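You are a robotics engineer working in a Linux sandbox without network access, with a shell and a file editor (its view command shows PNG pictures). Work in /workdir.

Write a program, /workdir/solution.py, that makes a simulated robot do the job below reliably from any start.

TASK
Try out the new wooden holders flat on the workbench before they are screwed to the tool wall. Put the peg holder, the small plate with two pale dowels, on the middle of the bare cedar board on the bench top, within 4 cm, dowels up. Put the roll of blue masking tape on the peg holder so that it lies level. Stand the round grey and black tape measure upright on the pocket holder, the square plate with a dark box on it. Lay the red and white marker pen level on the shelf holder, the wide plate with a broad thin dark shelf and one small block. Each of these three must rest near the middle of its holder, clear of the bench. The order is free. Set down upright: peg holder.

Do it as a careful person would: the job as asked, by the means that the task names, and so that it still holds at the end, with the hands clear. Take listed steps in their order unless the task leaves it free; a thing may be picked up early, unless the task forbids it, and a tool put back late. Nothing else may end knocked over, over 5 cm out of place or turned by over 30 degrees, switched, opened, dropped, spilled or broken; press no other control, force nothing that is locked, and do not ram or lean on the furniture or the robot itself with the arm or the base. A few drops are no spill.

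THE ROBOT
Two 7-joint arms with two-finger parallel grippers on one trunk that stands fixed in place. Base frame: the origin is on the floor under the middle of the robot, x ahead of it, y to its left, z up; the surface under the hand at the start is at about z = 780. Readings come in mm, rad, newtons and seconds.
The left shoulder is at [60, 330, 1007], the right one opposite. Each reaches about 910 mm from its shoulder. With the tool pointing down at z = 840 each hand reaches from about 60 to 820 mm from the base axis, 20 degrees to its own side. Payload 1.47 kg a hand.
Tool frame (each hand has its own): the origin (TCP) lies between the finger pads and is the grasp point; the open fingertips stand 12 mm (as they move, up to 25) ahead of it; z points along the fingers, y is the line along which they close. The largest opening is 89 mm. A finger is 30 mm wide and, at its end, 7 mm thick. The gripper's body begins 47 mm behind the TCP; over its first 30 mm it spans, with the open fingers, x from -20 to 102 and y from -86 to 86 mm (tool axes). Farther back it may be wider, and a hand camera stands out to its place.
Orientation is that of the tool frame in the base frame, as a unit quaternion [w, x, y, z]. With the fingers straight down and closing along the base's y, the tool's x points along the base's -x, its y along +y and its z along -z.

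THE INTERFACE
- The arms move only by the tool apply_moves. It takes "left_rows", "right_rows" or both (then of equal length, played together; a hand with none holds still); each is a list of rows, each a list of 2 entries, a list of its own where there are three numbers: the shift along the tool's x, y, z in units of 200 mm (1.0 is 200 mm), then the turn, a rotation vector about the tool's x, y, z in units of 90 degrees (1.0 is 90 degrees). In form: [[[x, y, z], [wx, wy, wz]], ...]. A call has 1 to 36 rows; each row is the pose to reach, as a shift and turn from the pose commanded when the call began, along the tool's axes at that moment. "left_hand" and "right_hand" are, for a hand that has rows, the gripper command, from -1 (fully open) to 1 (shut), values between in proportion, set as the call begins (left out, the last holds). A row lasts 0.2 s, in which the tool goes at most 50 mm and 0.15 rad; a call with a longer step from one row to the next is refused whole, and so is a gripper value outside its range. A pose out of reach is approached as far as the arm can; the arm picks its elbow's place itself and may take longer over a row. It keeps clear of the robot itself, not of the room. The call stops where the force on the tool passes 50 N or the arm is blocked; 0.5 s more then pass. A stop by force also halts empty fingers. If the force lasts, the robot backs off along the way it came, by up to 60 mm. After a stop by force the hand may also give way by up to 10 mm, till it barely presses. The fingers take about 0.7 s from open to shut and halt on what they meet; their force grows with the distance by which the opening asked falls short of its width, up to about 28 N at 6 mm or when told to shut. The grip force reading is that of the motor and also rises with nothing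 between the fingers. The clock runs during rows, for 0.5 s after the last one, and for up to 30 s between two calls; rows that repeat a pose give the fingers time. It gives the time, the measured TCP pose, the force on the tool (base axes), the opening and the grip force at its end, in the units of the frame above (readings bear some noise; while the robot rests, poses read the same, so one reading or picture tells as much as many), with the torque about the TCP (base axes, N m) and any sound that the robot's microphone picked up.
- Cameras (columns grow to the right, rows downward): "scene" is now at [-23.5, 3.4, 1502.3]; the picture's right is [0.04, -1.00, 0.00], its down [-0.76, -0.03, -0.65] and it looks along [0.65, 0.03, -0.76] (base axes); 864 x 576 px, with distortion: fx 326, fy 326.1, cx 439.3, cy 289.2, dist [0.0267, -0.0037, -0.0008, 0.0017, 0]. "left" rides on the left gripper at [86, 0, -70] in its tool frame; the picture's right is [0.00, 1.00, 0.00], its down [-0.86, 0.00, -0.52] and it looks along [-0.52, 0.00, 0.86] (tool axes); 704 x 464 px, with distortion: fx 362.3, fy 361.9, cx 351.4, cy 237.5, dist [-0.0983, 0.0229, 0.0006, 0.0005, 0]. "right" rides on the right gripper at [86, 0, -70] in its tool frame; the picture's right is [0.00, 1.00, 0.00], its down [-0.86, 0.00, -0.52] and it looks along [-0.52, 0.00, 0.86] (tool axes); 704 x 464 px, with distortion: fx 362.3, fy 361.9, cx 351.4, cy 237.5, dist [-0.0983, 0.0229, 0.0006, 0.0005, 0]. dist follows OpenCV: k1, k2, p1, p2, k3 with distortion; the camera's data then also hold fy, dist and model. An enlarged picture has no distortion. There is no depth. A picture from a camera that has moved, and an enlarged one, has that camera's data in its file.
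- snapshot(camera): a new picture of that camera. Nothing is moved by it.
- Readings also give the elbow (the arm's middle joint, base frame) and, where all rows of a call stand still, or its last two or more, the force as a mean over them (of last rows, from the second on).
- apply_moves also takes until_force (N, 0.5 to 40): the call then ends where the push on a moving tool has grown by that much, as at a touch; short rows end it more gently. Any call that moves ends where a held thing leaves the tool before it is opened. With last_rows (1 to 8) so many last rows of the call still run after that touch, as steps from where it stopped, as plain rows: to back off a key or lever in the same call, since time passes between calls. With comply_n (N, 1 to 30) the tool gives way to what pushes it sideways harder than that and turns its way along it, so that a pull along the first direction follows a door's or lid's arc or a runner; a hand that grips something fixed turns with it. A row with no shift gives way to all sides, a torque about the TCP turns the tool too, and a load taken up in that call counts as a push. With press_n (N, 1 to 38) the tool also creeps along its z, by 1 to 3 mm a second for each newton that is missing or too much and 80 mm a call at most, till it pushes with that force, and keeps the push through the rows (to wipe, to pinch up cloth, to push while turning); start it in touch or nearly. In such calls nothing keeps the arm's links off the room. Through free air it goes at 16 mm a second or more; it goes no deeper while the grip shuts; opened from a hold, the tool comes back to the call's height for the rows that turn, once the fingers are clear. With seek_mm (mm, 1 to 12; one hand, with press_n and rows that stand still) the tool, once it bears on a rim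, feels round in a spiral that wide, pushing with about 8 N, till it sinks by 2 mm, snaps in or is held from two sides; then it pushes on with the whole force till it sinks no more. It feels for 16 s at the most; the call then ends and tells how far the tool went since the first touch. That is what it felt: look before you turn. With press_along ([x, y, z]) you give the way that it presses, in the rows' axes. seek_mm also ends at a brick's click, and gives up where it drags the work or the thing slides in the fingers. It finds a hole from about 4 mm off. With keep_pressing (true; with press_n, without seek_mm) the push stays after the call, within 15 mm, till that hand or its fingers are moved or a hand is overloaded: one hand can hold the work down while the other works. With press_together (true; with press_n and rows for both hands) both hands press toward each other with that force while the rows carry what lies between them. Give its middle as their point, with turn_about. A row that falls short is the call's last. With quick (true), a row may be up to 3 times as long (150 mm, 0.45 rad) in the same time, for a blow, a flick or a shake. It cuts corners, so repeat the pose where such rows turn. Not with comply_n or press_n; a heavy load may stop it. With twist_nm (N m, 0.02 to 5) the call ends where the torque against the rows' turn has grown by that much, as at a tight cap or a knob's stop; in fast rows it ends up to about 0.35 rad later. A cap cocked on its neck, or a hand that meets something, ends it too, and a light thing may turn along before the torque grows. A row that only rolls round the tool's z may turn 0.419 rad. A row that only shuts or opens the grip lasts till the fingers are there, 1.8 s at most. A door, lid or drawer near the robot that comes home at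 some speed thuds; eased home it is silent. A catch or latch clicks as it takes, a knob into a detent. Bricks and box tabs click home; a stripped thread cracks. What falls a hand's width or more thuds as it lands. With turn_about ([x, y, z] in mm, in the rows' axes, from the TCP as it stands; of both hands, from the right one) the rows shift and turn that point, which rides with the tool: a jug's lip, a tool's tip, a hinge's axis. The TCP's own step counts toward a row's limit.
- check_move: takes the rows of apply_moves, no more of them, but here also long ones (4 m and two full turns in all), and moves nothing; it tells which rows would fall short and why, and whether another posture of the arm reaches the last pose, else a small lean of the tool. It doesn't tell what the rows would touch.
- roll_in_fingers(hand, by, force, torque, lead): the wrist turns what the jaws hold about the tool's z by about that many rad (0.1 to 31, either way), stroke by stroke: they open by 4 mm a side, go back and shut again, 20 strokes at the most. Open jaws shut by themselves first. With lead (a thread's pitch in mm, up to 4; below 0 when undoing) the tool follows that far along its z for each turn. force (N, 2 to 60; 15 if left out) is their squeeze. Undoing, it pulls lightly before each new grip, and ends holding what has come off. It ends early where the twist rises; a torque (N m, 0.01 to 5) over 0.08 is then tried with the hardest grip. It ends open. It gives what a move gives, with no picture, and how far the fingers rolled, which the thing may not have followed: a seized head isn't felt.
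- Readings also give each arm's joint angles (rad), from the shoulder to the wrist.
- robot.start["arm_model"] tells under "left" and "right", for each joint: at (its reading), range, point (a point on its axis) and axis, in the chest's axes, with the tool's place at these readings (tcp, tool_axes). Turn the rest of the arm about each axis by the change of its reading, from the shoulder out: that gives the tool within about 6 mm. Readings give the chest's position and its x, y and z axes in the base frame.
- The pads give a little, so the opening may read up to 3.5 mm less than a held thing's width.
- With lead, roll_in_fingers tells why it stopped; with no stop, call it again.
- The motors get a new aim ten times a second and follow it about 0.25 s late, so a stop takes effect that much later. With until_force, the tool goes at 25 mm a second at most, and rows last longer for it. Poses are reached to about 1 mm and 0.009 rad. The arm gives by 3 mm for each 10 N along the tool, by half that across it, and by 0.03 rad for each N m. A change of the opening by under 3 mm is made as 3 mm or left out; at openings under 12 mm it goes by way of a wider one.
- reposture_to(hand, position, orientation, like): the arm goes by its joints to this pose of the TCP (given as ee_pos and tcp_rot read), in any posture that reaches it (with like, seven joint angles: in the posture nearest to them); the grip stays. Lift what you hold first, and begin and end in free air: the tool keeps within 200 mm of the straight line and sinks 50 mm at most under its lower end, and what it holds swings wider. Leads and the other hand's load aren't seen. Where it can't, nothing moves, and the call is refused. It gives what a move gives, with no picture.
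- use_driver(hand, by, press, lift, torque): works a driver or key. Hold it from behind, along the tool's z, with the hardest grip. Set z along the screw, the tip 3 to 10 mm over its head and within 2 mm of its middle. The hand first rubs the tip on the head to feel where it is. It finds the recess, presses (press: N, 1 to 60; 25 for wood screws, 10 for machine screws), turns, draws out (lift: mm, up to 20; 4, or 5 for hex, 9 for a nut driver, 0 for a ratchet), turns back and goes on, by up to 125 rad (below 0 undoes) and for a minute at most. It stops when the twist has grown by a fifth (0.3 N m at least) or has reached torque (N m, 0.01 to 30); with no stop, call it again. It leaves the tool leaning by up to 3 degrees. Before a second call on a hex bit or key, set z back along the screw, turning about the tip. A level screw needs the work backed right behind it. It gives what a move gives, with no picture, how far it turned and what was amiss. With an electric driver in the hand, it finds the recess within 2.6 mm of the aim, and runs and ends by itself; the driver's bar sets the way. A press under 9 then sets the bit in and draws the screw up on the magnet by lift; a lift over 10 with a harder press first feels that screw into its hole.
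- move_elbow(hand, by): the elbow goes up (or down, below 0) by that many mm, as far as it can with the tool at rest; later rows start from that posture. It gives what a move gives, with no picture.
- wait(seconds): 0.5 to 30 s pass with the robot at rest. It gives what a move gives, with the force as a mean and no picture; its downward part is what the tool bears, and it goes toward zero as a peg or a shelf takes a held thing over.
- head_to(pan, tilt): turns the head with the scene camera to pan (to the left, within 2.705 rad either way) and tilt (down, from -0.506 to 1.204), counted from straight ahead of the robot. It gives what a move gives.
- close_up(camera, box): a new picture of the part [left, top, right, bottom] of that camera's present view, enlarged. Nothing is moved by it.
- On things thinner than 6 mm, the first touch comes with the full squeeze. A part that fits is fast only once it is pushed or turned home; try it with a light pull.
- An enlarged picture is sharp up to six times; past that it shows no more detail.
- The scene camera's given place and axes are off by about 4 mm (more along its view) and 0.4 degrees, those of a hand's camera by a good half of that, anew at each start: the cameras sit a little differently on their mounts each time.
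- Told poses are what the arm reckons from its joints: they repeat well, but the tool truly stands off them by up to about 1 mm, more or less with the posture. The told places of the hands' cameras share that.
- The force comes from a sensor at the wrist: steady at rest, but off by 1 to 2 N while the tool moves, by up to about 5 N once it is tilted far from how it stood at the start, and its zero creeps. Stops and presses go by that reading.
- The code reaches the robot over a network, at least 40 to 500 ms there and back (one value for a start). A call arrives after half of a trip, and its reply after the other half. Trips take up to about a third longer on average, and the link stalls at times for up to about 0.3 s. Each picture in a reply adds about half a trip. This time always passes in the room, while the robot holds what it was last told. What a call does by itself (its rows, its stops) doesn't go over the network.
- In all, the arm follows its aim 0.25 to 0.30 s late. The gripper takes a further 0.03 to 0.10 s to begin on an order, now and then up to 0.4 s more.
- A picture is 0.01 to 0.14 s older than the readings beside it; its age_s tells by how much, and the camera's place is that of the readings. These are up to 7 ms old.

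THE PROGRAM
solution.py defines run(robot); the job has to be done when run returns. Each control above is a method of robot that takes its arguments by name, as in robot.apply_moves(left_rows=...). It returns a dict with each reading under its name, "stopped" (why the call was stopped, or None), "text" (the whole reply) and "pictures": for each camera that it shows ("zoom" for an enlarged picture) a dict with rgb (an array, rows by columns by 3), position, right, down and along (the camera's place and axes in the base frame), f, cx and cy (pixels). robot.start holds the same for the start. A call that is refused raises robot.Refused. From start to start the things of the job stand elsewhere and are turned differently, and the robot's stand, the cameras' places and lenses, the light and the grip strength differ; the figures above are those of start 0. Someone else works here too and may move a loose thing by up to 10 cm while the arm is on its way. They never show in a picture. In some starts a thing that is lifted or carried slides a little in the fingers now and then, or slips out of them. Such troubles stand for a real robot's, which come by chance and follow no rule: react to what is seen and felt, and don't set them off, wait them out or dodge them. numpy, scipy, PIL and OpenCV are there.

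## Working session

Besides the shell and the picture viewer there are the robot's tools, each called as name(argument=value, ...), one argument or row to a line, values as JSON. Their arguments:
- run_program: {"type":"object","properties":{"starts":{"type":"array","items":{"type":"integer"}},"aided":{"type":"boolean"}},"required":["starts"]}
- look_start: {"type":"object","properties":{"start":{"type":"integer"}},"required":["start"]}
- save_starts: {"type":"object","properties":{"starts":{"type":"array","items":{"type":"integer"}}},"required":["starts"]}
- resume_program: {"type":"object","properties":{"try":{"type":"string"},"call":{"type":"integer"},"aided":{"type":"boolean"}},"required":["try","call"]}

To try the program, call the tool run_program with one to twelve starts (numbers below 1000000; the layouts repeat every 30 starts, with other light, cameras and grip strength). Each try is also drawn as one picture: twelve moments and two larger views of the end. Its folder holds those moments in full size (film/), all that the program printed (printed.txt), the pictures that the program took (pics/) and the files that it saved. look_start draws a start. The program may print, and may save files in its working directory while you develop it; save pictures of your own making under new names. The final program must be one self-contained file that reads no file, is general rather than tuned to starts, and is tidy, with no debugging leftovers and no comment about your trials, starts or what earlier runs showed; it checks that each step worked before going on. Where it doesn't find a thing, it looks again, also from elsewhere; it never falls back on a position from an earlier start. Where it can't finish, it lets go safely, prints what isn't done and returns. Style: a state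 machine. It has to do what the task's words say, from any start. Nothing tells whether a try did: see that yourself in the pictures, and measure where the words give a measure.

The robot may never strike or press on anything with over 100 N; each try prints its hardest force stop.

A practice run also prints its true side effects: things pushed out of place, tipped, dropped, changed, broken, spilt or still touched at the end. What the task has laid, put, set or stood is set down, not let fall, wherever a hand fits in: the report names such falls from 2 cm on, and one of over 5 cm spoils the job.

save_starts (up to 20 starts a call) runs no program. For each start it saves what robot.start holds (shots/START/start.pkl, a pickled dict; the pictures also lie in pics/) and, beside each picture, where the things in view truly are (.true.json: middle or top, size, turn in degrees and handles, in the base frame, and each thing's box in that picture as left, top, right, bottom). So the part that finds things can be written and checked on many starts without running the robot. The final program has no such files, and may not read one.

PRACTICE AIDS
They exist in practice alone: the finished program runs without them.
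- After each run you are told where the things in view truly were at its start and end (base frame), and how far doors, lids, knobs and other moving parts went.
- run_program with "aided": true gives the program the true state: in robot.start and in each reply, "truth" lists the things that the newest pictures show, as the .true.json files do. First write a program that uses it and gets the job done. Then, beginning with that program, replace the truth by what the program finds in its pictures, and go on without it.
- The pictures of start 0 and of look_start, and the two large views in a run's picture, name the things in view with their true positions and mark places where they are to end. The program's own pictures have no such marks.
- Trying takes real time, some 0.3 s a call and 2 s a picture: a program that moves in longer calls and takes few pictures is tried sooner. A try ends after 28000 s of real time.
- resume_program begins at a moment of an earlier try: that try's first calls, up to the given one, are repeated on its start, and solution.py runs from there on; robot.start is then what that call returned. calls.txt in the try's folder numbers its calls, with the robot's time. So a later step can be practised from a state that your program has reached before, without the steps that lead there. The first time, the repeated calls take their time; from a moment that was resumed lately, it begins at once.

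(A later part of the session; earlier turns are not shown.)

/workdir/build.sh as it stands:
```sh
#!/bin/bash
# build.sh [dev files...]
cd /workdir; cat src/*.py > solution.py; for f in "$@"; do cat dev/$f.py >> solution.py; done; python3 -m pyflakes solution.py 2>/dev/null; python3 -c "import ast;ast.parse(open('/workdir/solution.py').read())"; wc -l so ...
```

```bash
cd /workdir && sed -n 285,336p src/40_plan.py; cat src/55_find.py
```

```text
    def viewpoints(self, scene_eye):
        """Hands and postures for a close look at the thing: at its broad side, and across the scene camera's view."""
        pose = self.bench.poses[self.name]
        middle, broad_side = carry(pose, SHAPES[self.name].centre), pose[:3, int(self.name != "tape measure")]
        choices = []
        for hand, way, back in itertools.product(HANDS, range(0, 360, 30), (50, 130, 210)):
            tool = shift(*middle[:2], max(TRANSIT + 20, middle[2] + 150)) @ turn(z=way) @ shift(back) @ FINGERS_DOWN
            sight_line = np.linspace(middle, carry(tool, HAND_CAMERA), 20)[3:]
            sight = unit(middle - sight_line[-1])
            cost = 8 * max(0, sight @ unit(middle - scene_eye) - 0.75) - abs(sight @ broad_side) + abs(back - 130) / 200
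            cost += (self.heights.at(sight_line) > sight_line[:, 2]).mean() * 5
            if 40 < self.arms[hand].spare_reach(tool) < 400 and tool[0, 3] > 280:
                choices.append((cost, hand, tool))
        for _, hand, tool in sorted(choices, key=lambda choice: choice[0]):
            arm = self.arms[hand]
            postures, good = arm.follow(arm.natural(tool[None]), tool[None, None])
            if good[0] and self.links_clear(arm, postures[0, 0]):
                yield hand, postures[0, 0]

    def first_feasible(self, plans, posture=None, held=None):
        plans = sorted(plans, key=lambda plan: plan.cost)[:self.BATCH * self.BATCHES]
        for first in range(0, len(plans), self.BATCH):
            batch = plans[first:first + self.BATCH]
            good = [plan for hand in HANDS
                    for plan in self.feasible([p for p in batch if p.hand == hand], posture, held)]
            if good:
                return min(good, key=lambda plan: plan.cost)
        return None

    def feasible(self, plans, posture, held):
        """Those plans (of one hand) whose whole way the arm can follow."""
        if not plans:
            return []
        arm = self.arms[plans[0].hand]
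        for plan in plans:
            plan.way = self.carrying_way(plan, plan.grasp.held() if held is None else held)
        good = np.ones(len(plans), bool)
        if posture is None:
            starts = arm.natural(np.array([plan.pick for plan in plans]))
            ways_in = [np.vstack([line(plan.pick, hover(plan.pick), 3),
                                  line(hover(plan.pick), transit_pose(arm, hover(plan.pick)), 5)]) for plan in plans]
            postures, good = arm.follow(starts, np.array(ways_in))
            for plan, q in zip(plans, postures[:, -1]):
                plan.posture = q
        else:
            starts = np.tile(posture, (len(plans), 1))
        ways = [np.vstack([line(plan.pick, plan.way[0], 3), plan.way[1:], line(plan.way[-1], plan.place, 3),
                           line(plan.place, hover(plan.place), 3)]) for plan in plans]
        postures, followed = arm.follow(starts, np.array(ways))
        return [plan for plan, ok, start, way in zip(plans, good & followed, starts, postures)
                if ok and all(self.links_clear(arm, q) for q in (start, *way[2::5], way[-4]))]



# ---------------------------------------------------------------------------
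# Finding things in pictures
# ---------------------------------------------------------------------------

# The order of the search, and the colour that gives each thing away.
MAIN_COLOUR = {"cedar board": "cedar", "pocket holder": "dark wood", "shelf holder": "dark wood",
               "peg holder": "plate", "masking tape": "blue", "tape measure": "black", "marker pen": "red"}
FALLEN_ATTITUDES = {"tape measure": [turn(x=90), turn(y=90)],
                    "peg holder": [turn(x=way) for way in (-108, -90, 90, 118)],
                    "masking tape": [turn(x=way) for way in (30, 60, 90)],
                    "marker pen": [turn(y=way) for way in (-28, 28)]}
SUPPORTS = BENCH + np.array([0, PLATE, 2 * PLATE, BOX_TOP])
ON_A_SURFACE = np.array([15, 15, 0, 0, 0, 8.0])
ANYHOW = np.array([10, 10, 8, 10, 10, 8.0])
CAMERA_ERROR = np.array([1.5, 1.5, 1.5, 0.3, 0.3, 0.3])
IN_THE_FINGERS = {"marker pen": np.array([2, 1, 2, 0.5, 3, 1.5]), "tape measure": np.array([2, 1, 3, 0.5, 2, 1.0]),
                  "peg holder": np.array([3, 1, 4, 1.5, 3, 3.0]), "masking tape": np.array([4, 3, 5, 4, 5, 4.0])}


def grid(reach, step):
    marks = np.arange(-reach, reach + step / 2, step)
    return np.array([(x, y, 0.0) for x in marks for y in marks])


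def turned_about(pose, point, rotation):
    return shift(*point) @ rotation @ shift(*-point) @ pose


def standing(name, attitude, x, y, floor):
    """The pose in which the thing, turned to this attitude, stands with its middle over (x, y)."""
    shape = SHAPES[name]
    middle = carry(attitude, shape.centre)
    return shift(x - middle[0], y - middle[1], floor - carry(attitude, shape.points)[:, 2].min()) @ attitude


def likeliest(view, name, poses, offsets, count):
    """Of all the poses shifted by all the offsets, a few unlike ones whose colours agree best with the picture."""
    ranked = []
    for pose in poses:
        scores = view.colour_scores(SHAPES[name], pose, offsets)
        ranked.append((scores.max(), shift(*offsets[scores.argmax()]) @ pose))
    chosen = []
    for _, pose in sorted(ranked, key=lambda each: -each[0]):
        if len(chosen) < count and all(distance(pose, other) > 20 or angle_between(pose, other) > 25
                                       for other in chosen):
            chosen.append(pose)
    return chosen


def colour_seeds(view, name, others):
    """Places on the bench round which the thing's main colour shows, and not on another thing of that colour."""
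    alike = bodies_of({other: pose for other, pose in others.items() if MAIN_COLOUR[other] == MAIN_COLOUR[name]})
    rows, columns = np.nonzero(view.shows(MAIN_COLOUR[name], 0.6) & view.open & ~view.covered(alike, 3))
    places = view.cast(np.c_[columns, rows], BENCH + 25)
    areas = (np.linalg.norm(places - view.eye, axis=1) / view.focal[0]) ** 2
    density, xs, ys = np.histogram2d(*places[:, :2].T, (np.arange(220, 1000, 10), np.arange(-750, 750, 10)),
                                     weights=areas)
    density = cv2.GaussianBlur(density, (0, 0), 2)
    seeds = []
    while len(seeds) < 24 and density.max() > 5:
        i, j = np.unravel_index(density.argmax(), density.shape)
        seeds.append((xs[i] + 5, ys[j] + 5))
        density[max(0, i - 7):i + 8, max(0, j - 7):j + 8] = 0
    return seeds


def on_supports(view, name, pose, others):
    """The pose, moved along the sight line to each height at which something would bear the thing."""
    if name not in HOLDER_OF:
        return [pose]
    shape = SHAPES[name]
    heights = HeightMap(Bench(others).obstacles(name), 0)
    ray = carry(pose, shape.centre) - view.eye
    foot = carry(pose, shape.points)[:, 2].min()
    poses = []
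    for support in SUPPORTS:
        moved = shift(*(ray * (support - foot) / min(ray[2], -1))) @ pose
        points = carry(moved, shape.points)
        under = heights.at(points[points[:, 2] < support + 6])
        if np.mean(np.abs(under - support) < 3) > 0.15:
            poses.append(moved)
    return poses or [pose]


def fit_resting(view, name, pose, others, reach=9):
    """The best fit within reach of the pose, with the thing staying at its height and slope."""
    middle = carry(pose, SHAPES[name].centre)
    turns = [turned_about(pose, middle, turn(z=by)) for by in ((0,) if name == "masking tape" else (0, -4, 4))]
    pose, = likeliest(view, name, turns, grid(reach, 3), 1)
    return view.fit(name, pose, others, ON_A_SURFACE)


def best_of(sightings):
    return max(sightings, key=lambda each: each.score, default=Sighting(np.eye(4)))


def rather(usual, other):
    """The usual sighting, unless the other is clearly the better."""
    return other if other.score > 1.15 * usual.score + 0.02 else usual


def levelled(name, pose):
    """The pose, laid flat on the nearest support by the smallest turn."""
    shape = SHAPES[name]
    axis = np.abs(pose[2, :3]).argmax()
    up = pose[:3, axis] * np.sign(pose[2, axis])
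    attitude = turn(*(unit(np.cross(up, [0, 0, 1])) * np.degrees(np.arccos(min(up[2], 1))))) @ pose
    attitude[:3, 3] = 0
    x, y, _ = carry(pose, shape.centre)
    flat = [standing(name, attitude, x, y, support) for support in SUPPORTS]
    return min(flat, key=lambda each: distance(each, pose))


def unrolled(pose):
    """The pose, rolled about its x axis till its y axis is level."""
    return pose @ turn(x=np.degrees(np.arctan2(-pose[2, 1], pose[2, 2])))


def fit_jointly(views, name, pose, others, freedom):
    pose = aligned(views, name, pose, others, freedom)
    each = [view.fit(name, pose, others, CAMERA_ERROR) for view in views]
    shares = np.array([sighting.in_view for sighting in each]) + 1e-6
    colour, edges = np.average([(sighting.colour, sighting.edges) for sighting in each], 0, shares)
    return Sighting(unrolled(pose) if name == "marker pen" else pose, colour, edges, shares.mean())


def find_near(view, name, pose, others):
    """Looks for the thing about where it is thought to be, at the same height and slope."""
    return rather(view.fit(name, pose, others, ON_A_SURFACE), fit_resting(view, name, pose, others, 21))


def find_aslant(views, name, pose, others):
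    """Looks for the thing at about this pose: level on a support, unless it clearly lies aslant or higher up."""
    middle = carry(pose, SHAPES[name].centre)
    tilts = [turned_about(pose, middle, turn(*by)) for by in grid(14, 14)]
    aslant = best_of(fit_jointly(views, name, tilted, others, ANYHOW) for tilted in tilts)
    level = [fit_jointly(views, name, levelled(name, each), others, ON_A_SURFACE) for each in (pose, aslant.pose)]
    return rather(rather(*level), aslant)


def find_anywhere(view, name, others, attitude=np.eye(4)):
    """Looks all over the picture for the thing, turned to this attitude and then any way about the vertical."""
    rough = []
    for x, y in colour_seeds(view, name, others):
        poses = [standing(name, turn(z=way) @ attitude, x, y, BENCH) for way in range(0, 360, 15)]
        rough += likeliest(view, name, poses, grid(64, 8), 2)

    def weighed(sighting):
        """Wood and black are common colours here, so such a thing has to stand out to be believed."""
        if name not in ("peg holder", "tape measure"):
            return sighting
        wooden = {other: pose for other, pose in others.items() if name == "peg holder" and other not in HOLDER_OF}
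        share = view.standing_out(name, sighting.pose, others, wooden)
        return replace(sighting, trust=min(1.0, share / 0.7) ** 2 * min(1.0, sighting.in_view / 0.75))

    fits = (fit_resting(view, name, pose, others) for each in rough for pose in on_supports(view, name, each, others))
    best = best_of(weighed(each) for each in fits if each.score > 0.05)
    if not best.score:
        return best
    poses = [best.pose, best.pose @ turn(z=180)] if name == "peg holder" else [best.pose]
    return best_of(weighed(find_near(view, name, pose, others)) for pose in poses)


def find_fallen(view, name, others):
    """Looks all over the picture for the thing, in whatever way it may lie."""
    rough = best_of(find_anywhere(view, name, others, each) for each in [np.eye(4), *FALLEN_ATTITUDES[name]])
    return replace(find_aslant([view], name, rough.pose, others), trust=rough.trust) if rough.score else rough


def find_in_two(views, name, others):
    """Looks for the thing, in whatever way and however high it may lie, in two pictures from different sides."""
    found = []
    for attitude in [np.eye(4), *FALLEN_ATTITUDES[name]]:
        fits = []
        for view, other in (views, views[::-1]):
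            pose = find_anywhere(view, name, others, attitude).pose
            ray = carry(pose, SHAPES[name].centre) - view.eye
            rises = BENCH + np.arange(-6, 100, 2) - carry(pose, SHAPES[name].points)[:, 2].min()
            pose, = likeliest(other, name, [pose], np.outer(rises, ray / min(ray[2], -1)), 1)
            fits.append(fit_jointly(views, name, pose, others, ANYHOW))
        found.append(find_aslant(views, name, best_of(fits).pose, others))
    return rather(found[0], best_of(found[1:]))


def find_in_hand(view, name, tool, held):
    """Looks for the thing that the fingers hold: it may have slid down and swung between the pads."""
    pads, across = carry(tool, [0, 0, 15]), tool[:3, 1]
    down = unit(np.cross(across, np.cross(across, [0, 0, 1])))
    swings = [turned_about(tool @ held, pads, turn(*(across * by))) for by in range(-24, 25, 3)]
    slides = np.array([by * down + aside * np.cross(across, down)
                       for by in range(-8, 2 * MOST_SLIDE[name], 2) for aside in (-3, 0, 3)])
    slid = [view.fit(name, pose, {}, IN_THE_FINGERS[name], tool[:3, :3])
            for pose in likeliest(view, name, swings, slides, 2)]
    return rather(view.fit(name, tool @ held, {}, IN_THE_FINGERS[name], tool[:3, :3]), best_of(slid))


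def find_clutter(view, poses):
    """Points in whatever else stands on the bench: columns that show no bare bench over their whole height.
    Grey and black things are tools that lie flat."""
    other = view.open & ~view.bare & ~view.covered(bodies_of(poses), 6)
    other = cv2.morphologyEx(np.uint8(other), cv2.MORPH_OPEN, np.ones((5, 5))) > 0
    tools = view.shows("grey", 0.2) | view.shows("black", 0.2)
    front = min(pose[0, 3] for pose in poses.values())
    points = np.mgrid[front + 60:1000:8, -700:700:8, BENCH + 5:BENCH + 96:10].reshape(3, -1, 10).transpose(1, 2, 0)
    pixels = view.project(points)
    filled = view.read(other, pixels) & ((points[..., 2] < BENCH + 36) | ~view.read(tools, pixels))
    return points[np.logical_and.accumulate(filled, axis=1) & filled[:, 1:2]]
```

```bash
cd /workdir && cat src/60_robot.py src/70_eyes.py
```

```text
# ---------------------------------------------------------------------------
# The robot's controls
# ---------------------------------------------------------------------------

class Body:
    """Moves the arms in poses of the base frame and keeps the newest readings."""
    ROWS_A_CALL = 26

    def __init__(self, robot):
        self.robot = robot
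        self.readings = dict(robot.start)
        chest = np.array(robot.start["chest position"])
        self.arms = {hand: Arm(robot.start["arm_model"][hand], chest) for hand in HANDS}

    def call(self, control, **arguments):
        try:
            reply = getattr(self.robot, control)(**arguments)
        except self.robot.Refused:
            return {"stopped": "refused"}
        self.readings.update(reply)
        return reply

    def tool(self, hand):
        w, x, y, z = self.readings[hand + "_tcp_rot"]
        pose = shift(*self.readings[hand + "_ee_pos"])
        pose[:3, :3] = Rotation.from_quat([x, y, z, w]).as_matrix()
        return pose

    def posture(self, hand):
        return np.array(self.readings[hand + "_joint angles"])

    def gap(self, hand):
        return self.readings[hand + "_finger_gap"]

    def rows(self, hand, poses):
        relative = inverse(self.tool(hand)) @ poses
        turns = rotation_vector(relative[:, :3, :3]) / (np.pi / 2)
        return [[(pose[:3, 3] / 200).tolist(), vector.tolist()] for pose, vector in zip(relative, turns)]

    def follow(self, hand, poses, mm=25.0, force=None):
        """Goes through the poses at mm a row, till a touch of that force if given. Tells whether it got there."""
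        steps = evenly([self.tool(hand), *poses], mm, 6.0)
        guard = {} if force is None else {"until_force": force}
        for first in range(0, len(steps), self.ROWS_A_CALL):
            chunk = steps[first:first + self.ROWS_A_CALL]
            if self.call("apply_moves", **{hand + "_rows": self.rows(hand, chunk)}, **guard)["stopped"]:
                return False
            if distance(self.tool(hand), chunk[-1]) > 10 or angle_between(self.tool(hand), chunk[-1]) > 3:
                return False
        return True

    def glide(self, hand, goal, mm=25.0, force=None):
        return self.follow(hand, [goal], mm, force)

    def set_gap(self, hand, gap):
        still = [[[0, 0, 0], [0, 0, 0]]] * 3
        self.call("apply_moves", **{hand + "_rows": still, hand + "_hand": 1 - 2 * gap / 89})

    def rise(self, hand):
        tool = self.tool(hand)
        if gripper_lowest(tool, 89) < TRANSIT - 10:
            self.glide(hand, transit_pose(self.arms[hand], tool), 40)

    def reposture(self, hand, posture, splits=2):
        """Takes the empty hand, high over the bench, to this posture, by halves if need be. Tells whether it did."""
        self.rise(hand)
        arm = self.arms[hand]
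        pose = arm.pose(posture)
        x, y, z, w = Rotation.from_matrix(pose[:3, :3]).as_quat().tolist()
        reply = self.call("reposture_to", hand=hand, position=pose[:3, 3].tolist(), orientation=[w, x, y, z],
                          like=posture.tolist())
        if reply["stopped"] == "refused":
            halfway = (self.posture(hand) + posture) / 2
            upward = line(arm.pose(halfway), transit_pose(arm, arm.pose(halfway)), 4)
            halfway = arm.follow(halfway[None], upward[None])[0][0, -1]
            return splits > 0 and all(self.reposture(hand, each, splits - 1) for each in (halfway, posture))
        return distance(self.tool(hand), pose) < 15

    def bring(self, hand, posture):
        """Takes one hand to this posture, with the other one out of its way. Tells whether it got there."""
        self.park(*(other for other in HANDS if other != hand))
        return self.reposture(hand, posture)

    def park(self, *hands):
        """Takes the hands out of the scene camera's view."""
        for hand in hands:
            if np.abs(self.posture(hand) - Arm.PARKED[0]).max() > 0.2:
                self.reposture(hand, Arm.PARKED[0])


# ---------------------------------------------------------------------------
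# Looking at the bench
# ---------------------------------------------------------------------------

class Sight(enum.Enum):
    SEEN = enum.auto()
    HIDDEN = enum.auto()    # its place doesn't show
    GONE = enum.auto()      # its place shows, and it is neither there nor elsewhere in the picture


class Eyes:
    """Takes pictures and keeps the bench's poses up to date with them."""
    SURE, GOOD, FAR_OFF, DOUBTFUL, FAINT = 0.55, 0.45, 0.42, 0.35, 0.28    # scores of sightings

    def __init__(self, body, bench):
        self.body, self.bench = body, bench
        self.scene = None       # the view of the last survey
        self.mounts, self.first_views = {"scene": np.eye(4)}, []
        for hand in HANDS:
            picture = body.readings["pictures"][hand]
            self.mounts[hand] = hand_camera_mount(View(picture, {}), body.tool(hand))
            self.first_views.append(self.hand_view(hand, picture))
        self.scene_picture = body.readings["pictures"]["scene"]

    def hand_view(self, hand, picture):
        fingers = finger_bodies(self.body.tool(hand), self.body.gap(hand))
        return View(picture, self.bench.poses, fingers, self.mounts[hand])

    def look(self, hand):
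        return self.hand_view(hand, self.body.call("snapshot", camera=hand)["pictures"][hand])

    def overview(self):
        """An enlarged picture of the whole bench top."""
        f, cx, cy = (self.scene_picture[key] for key in ("f", "cx", "cy"))
        rows, columns = np.shape(self.scene_picture["rgb"])[:2]
        half = min(0.72 * f, cx, columns - cx, 1.5 * cy, 1.5 * (rows - cy))
        box = [int(cx - half), int(cy - half / 1.5), int(cx + half), int(cy + half / 1.5)]
        return self.body.call("close_up", camera="scene", box=box)["pictures"]["zoom"]

    def scene_view(self, picture):
        return View(picture, self.bench.poses, mount=self.mounts["scene"])

    def survey(self):
        """Looks for all things with the scene camera, and returns those that are missing."""
        picture = self.overview()
        if self.first_views:
            self.align_scene_camera(self.scene_view(picture))
        self.scene = self.scene_view(picture)
        missing = [name for name in MAIN_COLOUR if self.locate(self.scene, name, name in HOLDER_OF) is Sight.GONE]
        if not missing and not len(self.bench.clutter):
            self.bench.clutter = find_clutter(self.scene, self.bench.poses)
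        return missing

    def align_scene_camera(self, view):
        """Makes the scene camera agree with what the hands' cameras saw at the start."""
        seen, true = [], []
        for name in MAIN_COLOUR:
            self.locate(view, name)
        for hand_view, (name, pose) in itertools.product(self.first_views, self.bench.poses.items()):
            sighting = find_near(hand_view, name, pose, self.bench.others(name))
            if sighting.score > self.GOOD and sighting.in_view > 0.6:
                seen.append(carry(pose, SHAPES[name].centre))
                true.append(carry(sighting.pose, SHAPES[name].centre))
        if seen:
            self.mounts["scene"] = scene_camera_mount(view, np.array(seen), np.array(true))
        self.first_views = []

    def locate(self, view, name, fallen=False):
        """Looks for the thing where it was, then all over the picture, then also as it may lie if it has fallen."""
        others, was = self.bench.others(name), self.bench.poses.get(name)
        best = near = Sighting(np.eye(4)) if was is None else find_near(view, name, was, others)
        searches = [(find_anywhere, self.SURE), (find_fallen, self.SURE if was is None else self.DOUBTFUL)]
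        for search, enough in searches[:1 + fallen]:
            if best.score < enough:
                far = search(view, name, others)
                best = rather(best, far) if far.score > self.FAR_OFF else best
        if best.score > self.FAINT and (best is not near or near.in_view > 0.4):
            self.bench.update(name, best.pose)
            return Sight.SEEN
        return Sight.HIDDEN if was is not None and view.judge(name, was, others).in_view < 0.5 else Sight.GONE

    def check_seat(self, view, name):
        """Looks whether a thing that has been set down lies as it was meant to."""
        sighting = find_aslant([view], name, self.bench.poses[name], self.bench.others(name))
        if sighting.score > self.FAINT:
            self.bench.update(name, sighting.pose)

    def examine(self, view, name):
        """Finds out just how the thing lies, from a hand's picture together with that of the last survey."""
        views, others = [view, self.scene], self.bench.others(name)
        best = best_of([find_aslant(views, name, self.bench.poses[name], others), find_in_two(views, name, others)])
        if best.score > self.FAINT:
            self.bench.poses[name] = best.pose

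    def has_moved(self, view, name):
        """Whether a holder, which hand and load largely hide, is plainly no longer where it was."""
        was, others = self.bench.poses[name], self.bench.others(name)
        here = view.fit(name, was, others, np.array([1.5, 1.5, 0, 0, 0, 1]))
        if here.score > self.SURE:
            return False
        there = best_of([find_near(view, name, was, others), find_anywhere(view, name, others)])
        if there.score > max(self.FAR_OFF, 1.3 * here.score) and distance(there.pose, was) > 5:
            self.bench.update(name, there.pose)
            return True
        return here.in_view > 0.5 and here.score < 0.1

    def refresh(self, view, without):
        """Sharpens the poses of the other things that show well."""
        for name in self.bench.others(without):
            sighting = view.fit(name, self.bench.poses[name], self.bench.others(name), ON_A_SURFACE)
            if sighting.score > self.GOOD and sighting.in_view > 0.6:
                self.bench.update(name, sighting.pose)

    def load(self, view, hand, name, held):
        """The pose in the tool frame of the thing that the hand holds. The thing is then masked in the view."""
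        tool = self.body.tool(hand)
        sighting = find_in_hand(view, name, tool, held)
        pose = self.bench.poses[name] = sighting.pose if sighting.score > self.FAINT else tool @ held
        view.open &= ~view.covered(SHAPES[name].bodies(pose), 5)
        return inverse(tool) @ pose
```

```bash
cd /workdir && cat src/80_job.py; cat dev/brief.sh dev/drops.py dev/trace.py
```

```text
# ---------------------------------------------------------------------------
# The state machine
# ---------------------------------------------------------------------------

class State(enum.Enum):
    SURVEY = "survey"
    LOOK_AGAIN = "look_again"
    CHOOSE = "choose"
    LOOK_CLOSER = "look_closer"
    APPROACH = "approach"
    AIM = "aim"
    BACK_OFF = "back_off"
    GRIP = "grip"
    CARRY = "carry_over"
    SEEK_HOLDER = "seek_holder"
    LOWER = "lower"
    TOUCH_DOWN = "touch_down"
    LIFT_AGAIN = "lift_again"
    PUT_BACK = "put_back"
    RELEASE = "release"
    LOST = "lost"
    FINISH = "finish"
    DONE = None


class Job:
    """Each state is a method that does one step, checks it, and returns the next state."""
    MOST_TRIES = 9          # approaches to one thing
    MOST_LOOKS = 9          # while one thing is carried
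    AWKWARD = 6.5           # the cost from which a thing is first fetched to a handier place
    TOUCH, BUMP = 3.5, 6.0  # newtons
    VIEWPOINTS = [(hand, shift(x, side * y, z) @ turn(z=180) @ FINGERS_DOWN)
                  for hand, side in zip(HANDS, (1, -1)) for x, z in ((400, 1080), (640, 1020)) for y in (120, 360)]

    def __init__(self, robot):
        self.body, self.bench = Body(robot), Bench()
        self.eyes = Eyes(self.body, self.bench)
        self.tries = dict.fromkeys(HOLDER_OF, 0)
        self.fetched = set()    # things that were last set down in a handier place
        self.dropped = set()    # things that slipped out, and have to be set down again wherever they landed
        self.examined = set()   # things that have had a close look since the hand last went for them
        self.bad_picks = []
        self.missing = []
        self.name = self.plan = self.spots = self.held = None
        self.standoffs, self.trail, self.looks = [], [], 0

    def run(self):
        self.body.call("head_to", pan=0.0, tilt=0.9)
        state = State.SURVEY
        while state is not State.DONE:
            state = getattr(self, state.value)()

    @property
    def hand(self):
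        return self.plan.hand

    @property
    def tool(self):
        return self.body.tool(self.hand)

    def planner(self, clutter=True):
        return Planner(self.body.arms, self.bench if clutter else Bench(self.bench.poses), self.name)

    def holds(self):
        return self.body.gap(self.hand) > self.plan.grasp.width - 7

    def done(self, name):
        return self.bench.seated(name) and name not in self.dropped

    def look_at_load(self):
        view = self.eyes.look(self.hand)
        self.held = self.eyes.load(view, self.hand, self.name, self.held)
        self.looks += 1
        return view

    def survey(self):
        self.body.park(*HANDS)
        self.missing = self.eyes.survey()
        return State.LOOK_AGAIN if self.missing else State.CHOOSE

    def look_again(self):
        """Looks for the missing things with the hands' cameras, from above one part of the bench after another."""
        likely = self.bench.poses.get(self.missing[0], self.trail[-1] if self.trail else shift(500))
        for hand, pose in sorted(self.VIEWPOINTS, key=lambda each: sideways(each[1] @ shift(-120), likely)):
            if self.body.bring(hand, self.body.arms[hand].natural(pose[None])[0]):
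                view = self.eyes.look(hand)
                self.missing = [name for name in self.missing
                                if self.eyes.locate(view, name, name in HOLDER_OF) is not Sight.SEEN]
            if not self.missing:
                break
        for name in self.missing:
            self.bench.poses.pop(name, None)
        return State.CHOOSE

    def choose(self):
        """Takes up the first thing that isn't on its holder yet and can be moved."""
        for name, holder in HOLDER_OF.items():
            if self.done(name) or name not in self.bench.poses or holder not in self.bench.poses:
                continue
            roll = self.bench.on_holder("masking tape")
            in_the_way = name == "peg holder" and roll[2, 3] > PLATE + 6 and np.linalg.norm(roll[:3, 3]) < 100
            self.name = "masking tape" if in_the_way else name
            if self.tries[self.name] == self.MOST_TRIES:
                continue
            well_known = self.name in self.examined or not self.tries[self.name]
            if well_known and any(self.make_plan(self.planner(clutter), in_the_way) for clutter in (True, False)):
                self.tries[self.name] += 1
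                self.examined.discard(self.name)
                return State.APPROACH
            if self.name not in self.examined:
                return State.LOOK_CLOSER
        return State.FINISH

    def look_closer(self):
        """Finds out just how a thing lies that has been handled, or for which there seems to be no way."""
        self.examined.add(self.name)
        for hand, posture in itertools.islice(self.planner().viewpoints(self.eyes.scene.eye), 4):
            if self.body.bring(hand, posture):
                self.eyes.examine(self.eyes.look(hand), self.name)
                break
        return State.CHOOSE

    def make_plan(self, planner, aside):
        """Plans the way to the holder, or else to a free spot. Tells whether there is one."""
        self.plan, self.spots = None if aside else planner.transfer(None, self.bad_picks), None
        awkward = self.name == "marker pen" and self.name not in self.fetched
        if self.plan is None or awkward and self.plan.cost > self.AWKWARD:
            spots = planner.free_spots()
            fetch = planner.transfer(spots, self.bad_picks)
            if fetch:
                self.plan, self.spots = fetch, spots
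        return self.plan is not None

    def approach(self):
        if not self.body.bring(self.hand, self.plan.posture):
            self.bad_picks.append(self.plan.pick)
            return State.SURVEY
        self.body.set_gap(self.hand, self.plan.grasp.opening)
        self.standoffs = [HOVER, 40, 0]
        return State.AIM

    def aim(self):
        """Comes one stage nearer to the thing, and looks whether it still lies as planned."""
        back = self.standoffs.pop(0)
        stage = self.plan.pick @ shift(z=-back)
        self.body.glide(self.hand, stage, *((25,) if back == HOVER else (5, self.BUMP)))
        if distance(self.tool, stage) > 4:
            self.bad_picks.append(self.plan.pick)
            return State.BACK_OFF
        view = self.eyes.look(self.hand)
        gone = self.eyes.locate(view, self.name) is Sight.GONE
        self.eyes.refresh(view, self.name)
        thing = self.bench.poses[self.name]
        pick = thing @ self.plan.grasp.tool
        most = 15 if back == HOVER else 8
        if gone or distance(pick, self.plan.pick) > most or angle_between(pick, self.plan.pick) > most:
            return State.BACK_OFF
        if back == HOVER and np.isinf(self.planner(False).pose_cost(self.hand, pick, self.plan.grasp.opening, thing)):
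            return State.BACK_OFF
        self.plan.pick = pick
        return State.AIM if self.standoffs else State.GRIP

    def back_off(self):
        """Draws the open hand back the way it came, to plan anew."""
        self.body.glide(self.hand, hover(self.plan.pick), 12)
        return State.SURVEY

    def grip(self):
        """Shuts the fingers and lifts the thing clear."""
        self.fetched.discard(self.name)
        self.body.set_gap(self.hand, 0)
        if abs(self.body.gap(self.hand) - self.plan.grasp.width) > 7:
            self.body.set_gap(self.hand, self.plan.grasp.opening)
            self.bad_picks.append(self.plan.pick)
            return State.BACK_OFF
        self.held, self.looks = self.plan.grasp.held(), 0
        self.trail = [self.tool, raised(self.tool, self.plan.way[0][2, 3])]
        lifted = self.body.glide(self.hand, self.trail[-1], 12)
        if not self.holds():
            return State.LOST
        return State.CARRY if lifted else State.PUT_BACK

    def carry_over(self):
        """Looks at load and holder and goes above the place for them as they are now, till nothing has changed."""
        view = self.look_at_load()
        if self.looks == 1 and self.plan.grasp.slide(self.held) > MOST_SLIDE[self.name]:
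            return State.PUT_BACK
        arrived = sideways(self.tool, self.plan.place) < 15 and angle_between(self.tool, self.plan.place) < 10
        if arrived and not self.spots and self.eyes.locate(view, HOLDER_OF[self.name]) is Sight.GONE:
            return State.SEEK_HOLDER
        plan = self.plan_onward()
        if plan is None or self.looks > self.MOST_LOOKS:
            return State.PUT_BACK
        settled = arrived and sideways(plan.place, self.tool) < 15 and angle_between(plan.place, self.tool) < 20
        self.plan = plan
        there = self.body.follow(self.hand, plan.way)
        if not self.holds():
            return State.LOST
        self.trail += list(plan.way)
        if not there:
            return State.LIFT_AGAIN
        return State.LOWER if settled else State.CARRY

    def plan_onward(self):
        """A way on for the load as it hangs; else unswung, as it will settle on touching down; else as it was taken."""
        nominal = self.plan.grasp.held()
        unswung = shift(*(self.held[:3, 3] - nominal[:3, 3])) @ nominal
        for held, clutter in itertools.product((self.held, unswung, nominal), (True, False)):
            plan = self.planner(clutter).onward(
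                self.hand, self.tool, self.body.posture(self.hand), self.plan.grasp, held, self.spots)
            if plan:
                return plan
        return None

    def seek_holder(self):
        """The holder isn't where it was: looks from higher up, and with the scene camera."""
        holder = HOLDER_OF[self.name]
        self.trail.append(transit_pose(self.body.arms[self.hand], shift(z=130) @ self.tool))
        self.body.glide(self.hand, self.trail[-1])
        if not self.holds():
            return State.LOST
        seen = (self.eyes.locate(self.look_at_load(), holder) is Sight.SEEN
                or self.eyes.locate(self.eyes.scene_view(self.eyes.overview()), holder) is Sight.SEEN)
        return State.CARRY if seen else State.PUT_BACK

    def lower(self):
        """Comes down to just above the place, and looks whether load and holder have stayed as they were."""
        free = self.body.glide(self.hand, shift(z=18) @ self.plan.place, 5, self.BUMP)
        if not self.holds():
            return State.LOST
        view = self.look_at_load()
        if not self.spots and self.eyes.has_moved(view, HOLDER_OF[self.name]):
            return State.LIFT_AGAIN
        miss = self.plan.goal[:3, 3] - (self.plan.place @ self.held)[:3, 3]
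        if np.hypot(*miss[:2]) > 10 or not free and miss[2] < 8:
            return State.LIFT_AGAIN
        self.plan.place = shift(*miss) @ self.plan.place
        return State.TOUCH_DOWN

    def touch_down(self):
        """Lowers the load till it bears, and checks that it does so at the height of its seat."""
        if self.name == "masking tape" and not self.spots:
            inward = unit((self.bench.poses["peg holder"] - self.plan.goal)[:3, 3] * [1, 1, 0])
            slide = shift(*(inward * (RING_ENTRY - RING_REST)))
            self.body.follow(self.hand, [shift(z=5) @ self.plan.place, slide @ shift(z=5) @ self.plan.place], 3, self.BUMP)
            self.plan.place, self.plan.goal = slide @ self.plan.place, slide @ self.plan.goal
        bears = self.holds() and not self.body.glide(self.hand, shift(z=-13) @ self.plan.place, 1.2, self.TOUCH)
        if not self.holds():
            return State.LOST
        felt = self.tool[2, 3] - self.plan.place[2, 3]
        self.look_at_load()
        seen = (self.tool @ self.held - self.plan.goal)[2, 3]
        return State.RELEASE if bears and min(abs(felt), abs(seen)) < 10 else State.LIFT_AGAIN

    def lift_again(self):
        self.body.glide(self.hand, raised(self.tool, max(self.tool[2, 3] + 20, self.plan.way[-1][2, 3])), 12)
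        return State.CARRY if self.holds() else State.LOST

    def put_back(self):
        """Carries the load back the way it came and sets it down where it was taken."""
        self.bad_picks.append(self.trail[0])
        self.body.follow(self.hand, self.trail[:0:-1])
        if self.holds():
            self.body.glide(self.hand, shift(z=-8) @ self.trail[0], 2, self.TOUCH)
        if not self.holds():
            return State.LOST
        self.plan.goal = self.trail[0] @ self.plan.grasp.held()
        return State.RELEASE

    def release(self):
        """Opens the fingers, draws back and looks how the thing lies."""
        self.body.set_gap(self.hand, self.plan.grasp.width + 9)
        self.bench.poses[self.name] = self.plan.goal
        self.dropped.discard(self.name)
        if self.spots:
            self.fetched.add(self.name)
        away = hover(self.tool)
        self.body.glide(self.hand, self.tool @ shift(z=-40), 10)
        self.body.glide(self.hand, away)
        view = self.eyes.look(self.hand)
        self.eyes.refresh(view, self.name)
        self.eyes.check_seat(view, self.name)
        return State.SURVEY

    def lost(self):
        """The thing has left the fingers: it is looked for anew, in whatever way it may lie."""
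        self.trail.append(self.tool)
        self.dropped.add(self.name)
        del self.bench.poses[self.name]
        return State.SURVEY

    def finish(self):
        self.body.park(*HANDS)
        for name, holder in HOLDER_OF.items():
            if not self.bench.seated(name):
                lacking = [each for each in (name, holder) if each not in self.bench.poses]
                why = f"the {lacking[0]} was not found" if lacking else "no way was found to put it there"
                print(f"Not done: the {name} is not on the {holder}; {why}.")
        return State.DONE


def run(robot):
    Job(robot).run()
#!/bin/bash
# events of note in runs
for r in "$@"; do echo "== $r"; awk '/FORCED|LOST ->/{w=1} /(BACK_OFF|LIFT_AGAIN|PUT_BACK|SEEK_HOLDER|LOOK_AGAIN) ->|REFUSED|Traceback|Error|FORCED/{print; next} /EXAMINED/{print; next} /moved -1/&&!/^ *\[4\]/{print; next} /ERRBIG|GONE/&&!/^ *\[4\]/{print; next} /-> LOST/{print}' $r/log.txt | sed 's/ cpu [0-9.]*//; s/^ *//; s/ gap.*//' | cut -c1-170; done


# ---- dev only: lets go in mid-carry, to try the recovery
_follow=Body.follow; _drop={}
def _follow2(self,hand,poses,mm=25.0,force=None):
    import sys as _s
    if not _drop:
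        rng=np.random.default_rng(int(abs(_spy.start['pictures']['scene']['position'][0]*1000+_spy.start['pictures']['scene']['f']*100)))
        _drop.update(rng=rng,todo={n:rng.uniform(.15,1) for n in HOLDER_OF if rng.random()<.75})
        log('DROPS',_drop['todo'])
    if _s._getframe(1).f_code.co_name=='carry_over' and _job.name in _drop['todo']:
        steps=evenly([self.tool(hand),*poses],mm,6.0)
        if len(steps)>3:
            k=max(1,min(len(steps)-2,int(_drop['todo'].pop(_job.name)*len(steps))))
            _follow(self,hand,list(steps[:k]),mm)
            if self.gap(hand)>5:
                self.call('apply_moves',**{hand+'_rows':self.rows(hand,steps[k:k+2]),hand+'_hand':1-2*(self.gap(hand)+14)/89})
                self.call('wait',seconds=1.0); self.set_gap(hand,0); log('FORCED DROP',_job.name,self.tool(hand)[:3,3])
            return False
    return _follow(self,hand,poses,mm,force)
Body.follow=_follow2


# ---- dev only
import time as _time, traceback as _tb, pickle as _pickle
np.set_printoptions(precision=1,suppress=True,linewidth=200)
_logf=open('log.txt','w')
def log(*a): print(*a,file=_logf,flush=True)
_SYM={'cedar board':180,'tape measure':180,'masking tape':1}
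def _truth_poses(things):
    P={}
    for t in things:
        n={'cedar offcut':'cedar board'}.get(t['name'],t['name'])
        if n in SHAPES: P[n]=t
    return P
class Spy:
    def __init__(s,robot):
        s._r=robot; s.start=robot.start; s.Refused=robot.Refused; s.n=0; s.truth=_truth_poses(robot.start.get('truth',[])); s.log=[('start','',{},s.strip(robot.start))]; s.hook=None
    def strip(s,rep):
        d={k:v for k,v in rep.items() if k!='pictures'}
        d['pictures']={c:{k:v for k,v in p.items() if k!='rgb'} for c,p in rep.get('pictures',{}).items()}
        return d
    def __getattr__(s,name):
        def f(**a):
            try: rep=getattr(s._r,name)(**a)
            except s.Refused as e:
                log('   REFUSED',name,e); raise
            s.n+=1; s.log.append((name,'',a,s.strip(rep))); s.truth.update(_truth_poses(rep.get('truth',[])))
            if rep.get('stopped'): log('     [%d] stopped:'%s.n,rep['stopped'][:110])
            for l in rep['text'].split('\n'):
                if not any(l.startswith(k) for k in('clock','left_','right_','chest','head pan','taken','left joints allow','right joints allow')) and 'times; it has' not in l and l!=rep.get('stopped'): log('     [%d] text:'%s.n,l[:160])
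            return rep
        return f
_spy=None; _job=None
def _err(n,pose):
    t=_spy.truth.get(n)
    if not t: return ''
    d=carry(pose,SHAPES[n].centre)-t['centre']
    return 'err %s tilt %.0f/%d top %s'%(d.round(0),slope(pose),t['tilt'],t['foot_top_z'])+(' ERRBIG' if np.linalg.norm(d)>9 else '')
_locate=Eyes.locate; _near=find_near; _any=find_anywhere; _inh=find_in_hand; _notes=[]; _depth=[0]
def find_near(*a,**k):
    g=_near(*a,**k)
    if not _depth[0]: _notes.append('near %.2f v%.2f'%(g.score,g.in_view))
    return g
def find_anywhere(*a):
    _depth[0]+=1; g=_any(*a); _depth[0]-=1
    if not _depth[0]: _notes.append('far %.2f'%g.score)
    return g
_fallen=find_fallen; _asl=find_aslant; _exam=Eyes.examine; _seat=Eyes.check_seat
def find_fallen(*a):
    _depth[0]+=1; g=_fallen(*a); _depth[0]-=1; _notes.append('fallen %.2f'%g.score); return g
def find_aslant(*a):
    g=_asl(*a)
    if _depth[0]==100: _notes.append('%.2f/%.0f'%(g.score,slope(g.pose)))
    return g
def _mk(f,word):
    def g(self,view,name):
        del _notes[:]; _depth[0]=100; was=self.bench.poses[name]; f(self,view,name); _depth[0]=0; now=self.bench.poses[name]
        log('     [%d] %s %s %s moved %.0f'%(_spy.n,name,word,' '.join(_notes),distance(was,now)),now[:3,3].round(),_err(name,now))
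    return g
Eyes.examine=_mk(_exam,'EXAMINED'); Eyes.check_seat=_mk(_seat,'SEAT')
def find_in_hand(view,name,tool,held):
    g=_inh(view,name,tool,held); log('     [%d] held %.2f change %s %.0fdeg'%(_spy.n,g.score,(g.pose-tool@held)[:3,3],angle_between(g.pose,tool@held)),_err(name,g.pose)); return g
def _loc(self,view,name,*a,**k):
    del _notes[:]; was=self.bench.poses.get(name); r=_locate(self,view,name,*a,**k); now=self.bench.poses.get(name)
    mv=distance(was,now) if was is not None else -1
    log('     [%d] %s %s %s moved %.0f'%(_spy.n,name,r.name,' '.join(_notes),mv),now[:3,3].round() if now is not None else '',_err(name,now) if now is not None else ''); return r
Eyes.locate=_loc
def _wrap(state):
    f=getattr(Job,state.value)
    def g(self):
        t=_time.process_time(); r=f(self); p=self.plan
        extra=''
        if state is State.CHOOSE and r is State.APPROACH: extra='%s %s cost %.1f lean %.0f skew %.0f %s'%(self.name,p.hand,p.cost,180-slope(p.pick),p.grasp.skew,'FETCH' if self.spots else '')
        elif p is not None and state not in(State.SURVEY,State.CHOOSE,State.LOOK_CLOSER): extra='tcp %s gap %.1f place %s'%(self.tool[:3,3].round(),self.body.gap(self.hand),p.place[:3,3].round())
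        log('[%d] t=%.0f cpu %.1f %s -> %s %s'%(_spy.n,self.body.readings['clock'],_time.process_time()-t,state.name,r.name,extra)); return r
    setattr(Job,state.value,g)
def run(robot):
    global _spy,_job
    for s in State:
        if s.value: _wrap(s)
    _spy=Spy(robot)
    try:
        _job=Job(_spy); _job.run()
        for n in HOLDER_OF: log('FINAL',n,_job.bench.on_holder(n)[:3,3],_job.bench.seated(n),'tries',_job.tries[n])
    except Exception: log(_tb.format_exc()); raise
    finally: _pickle.dump(_spy.log,open('log.pkl','wb'))
```

```bash
cd /workdir && ./build.sh trace drops
```

```text
1887 solution.py
```

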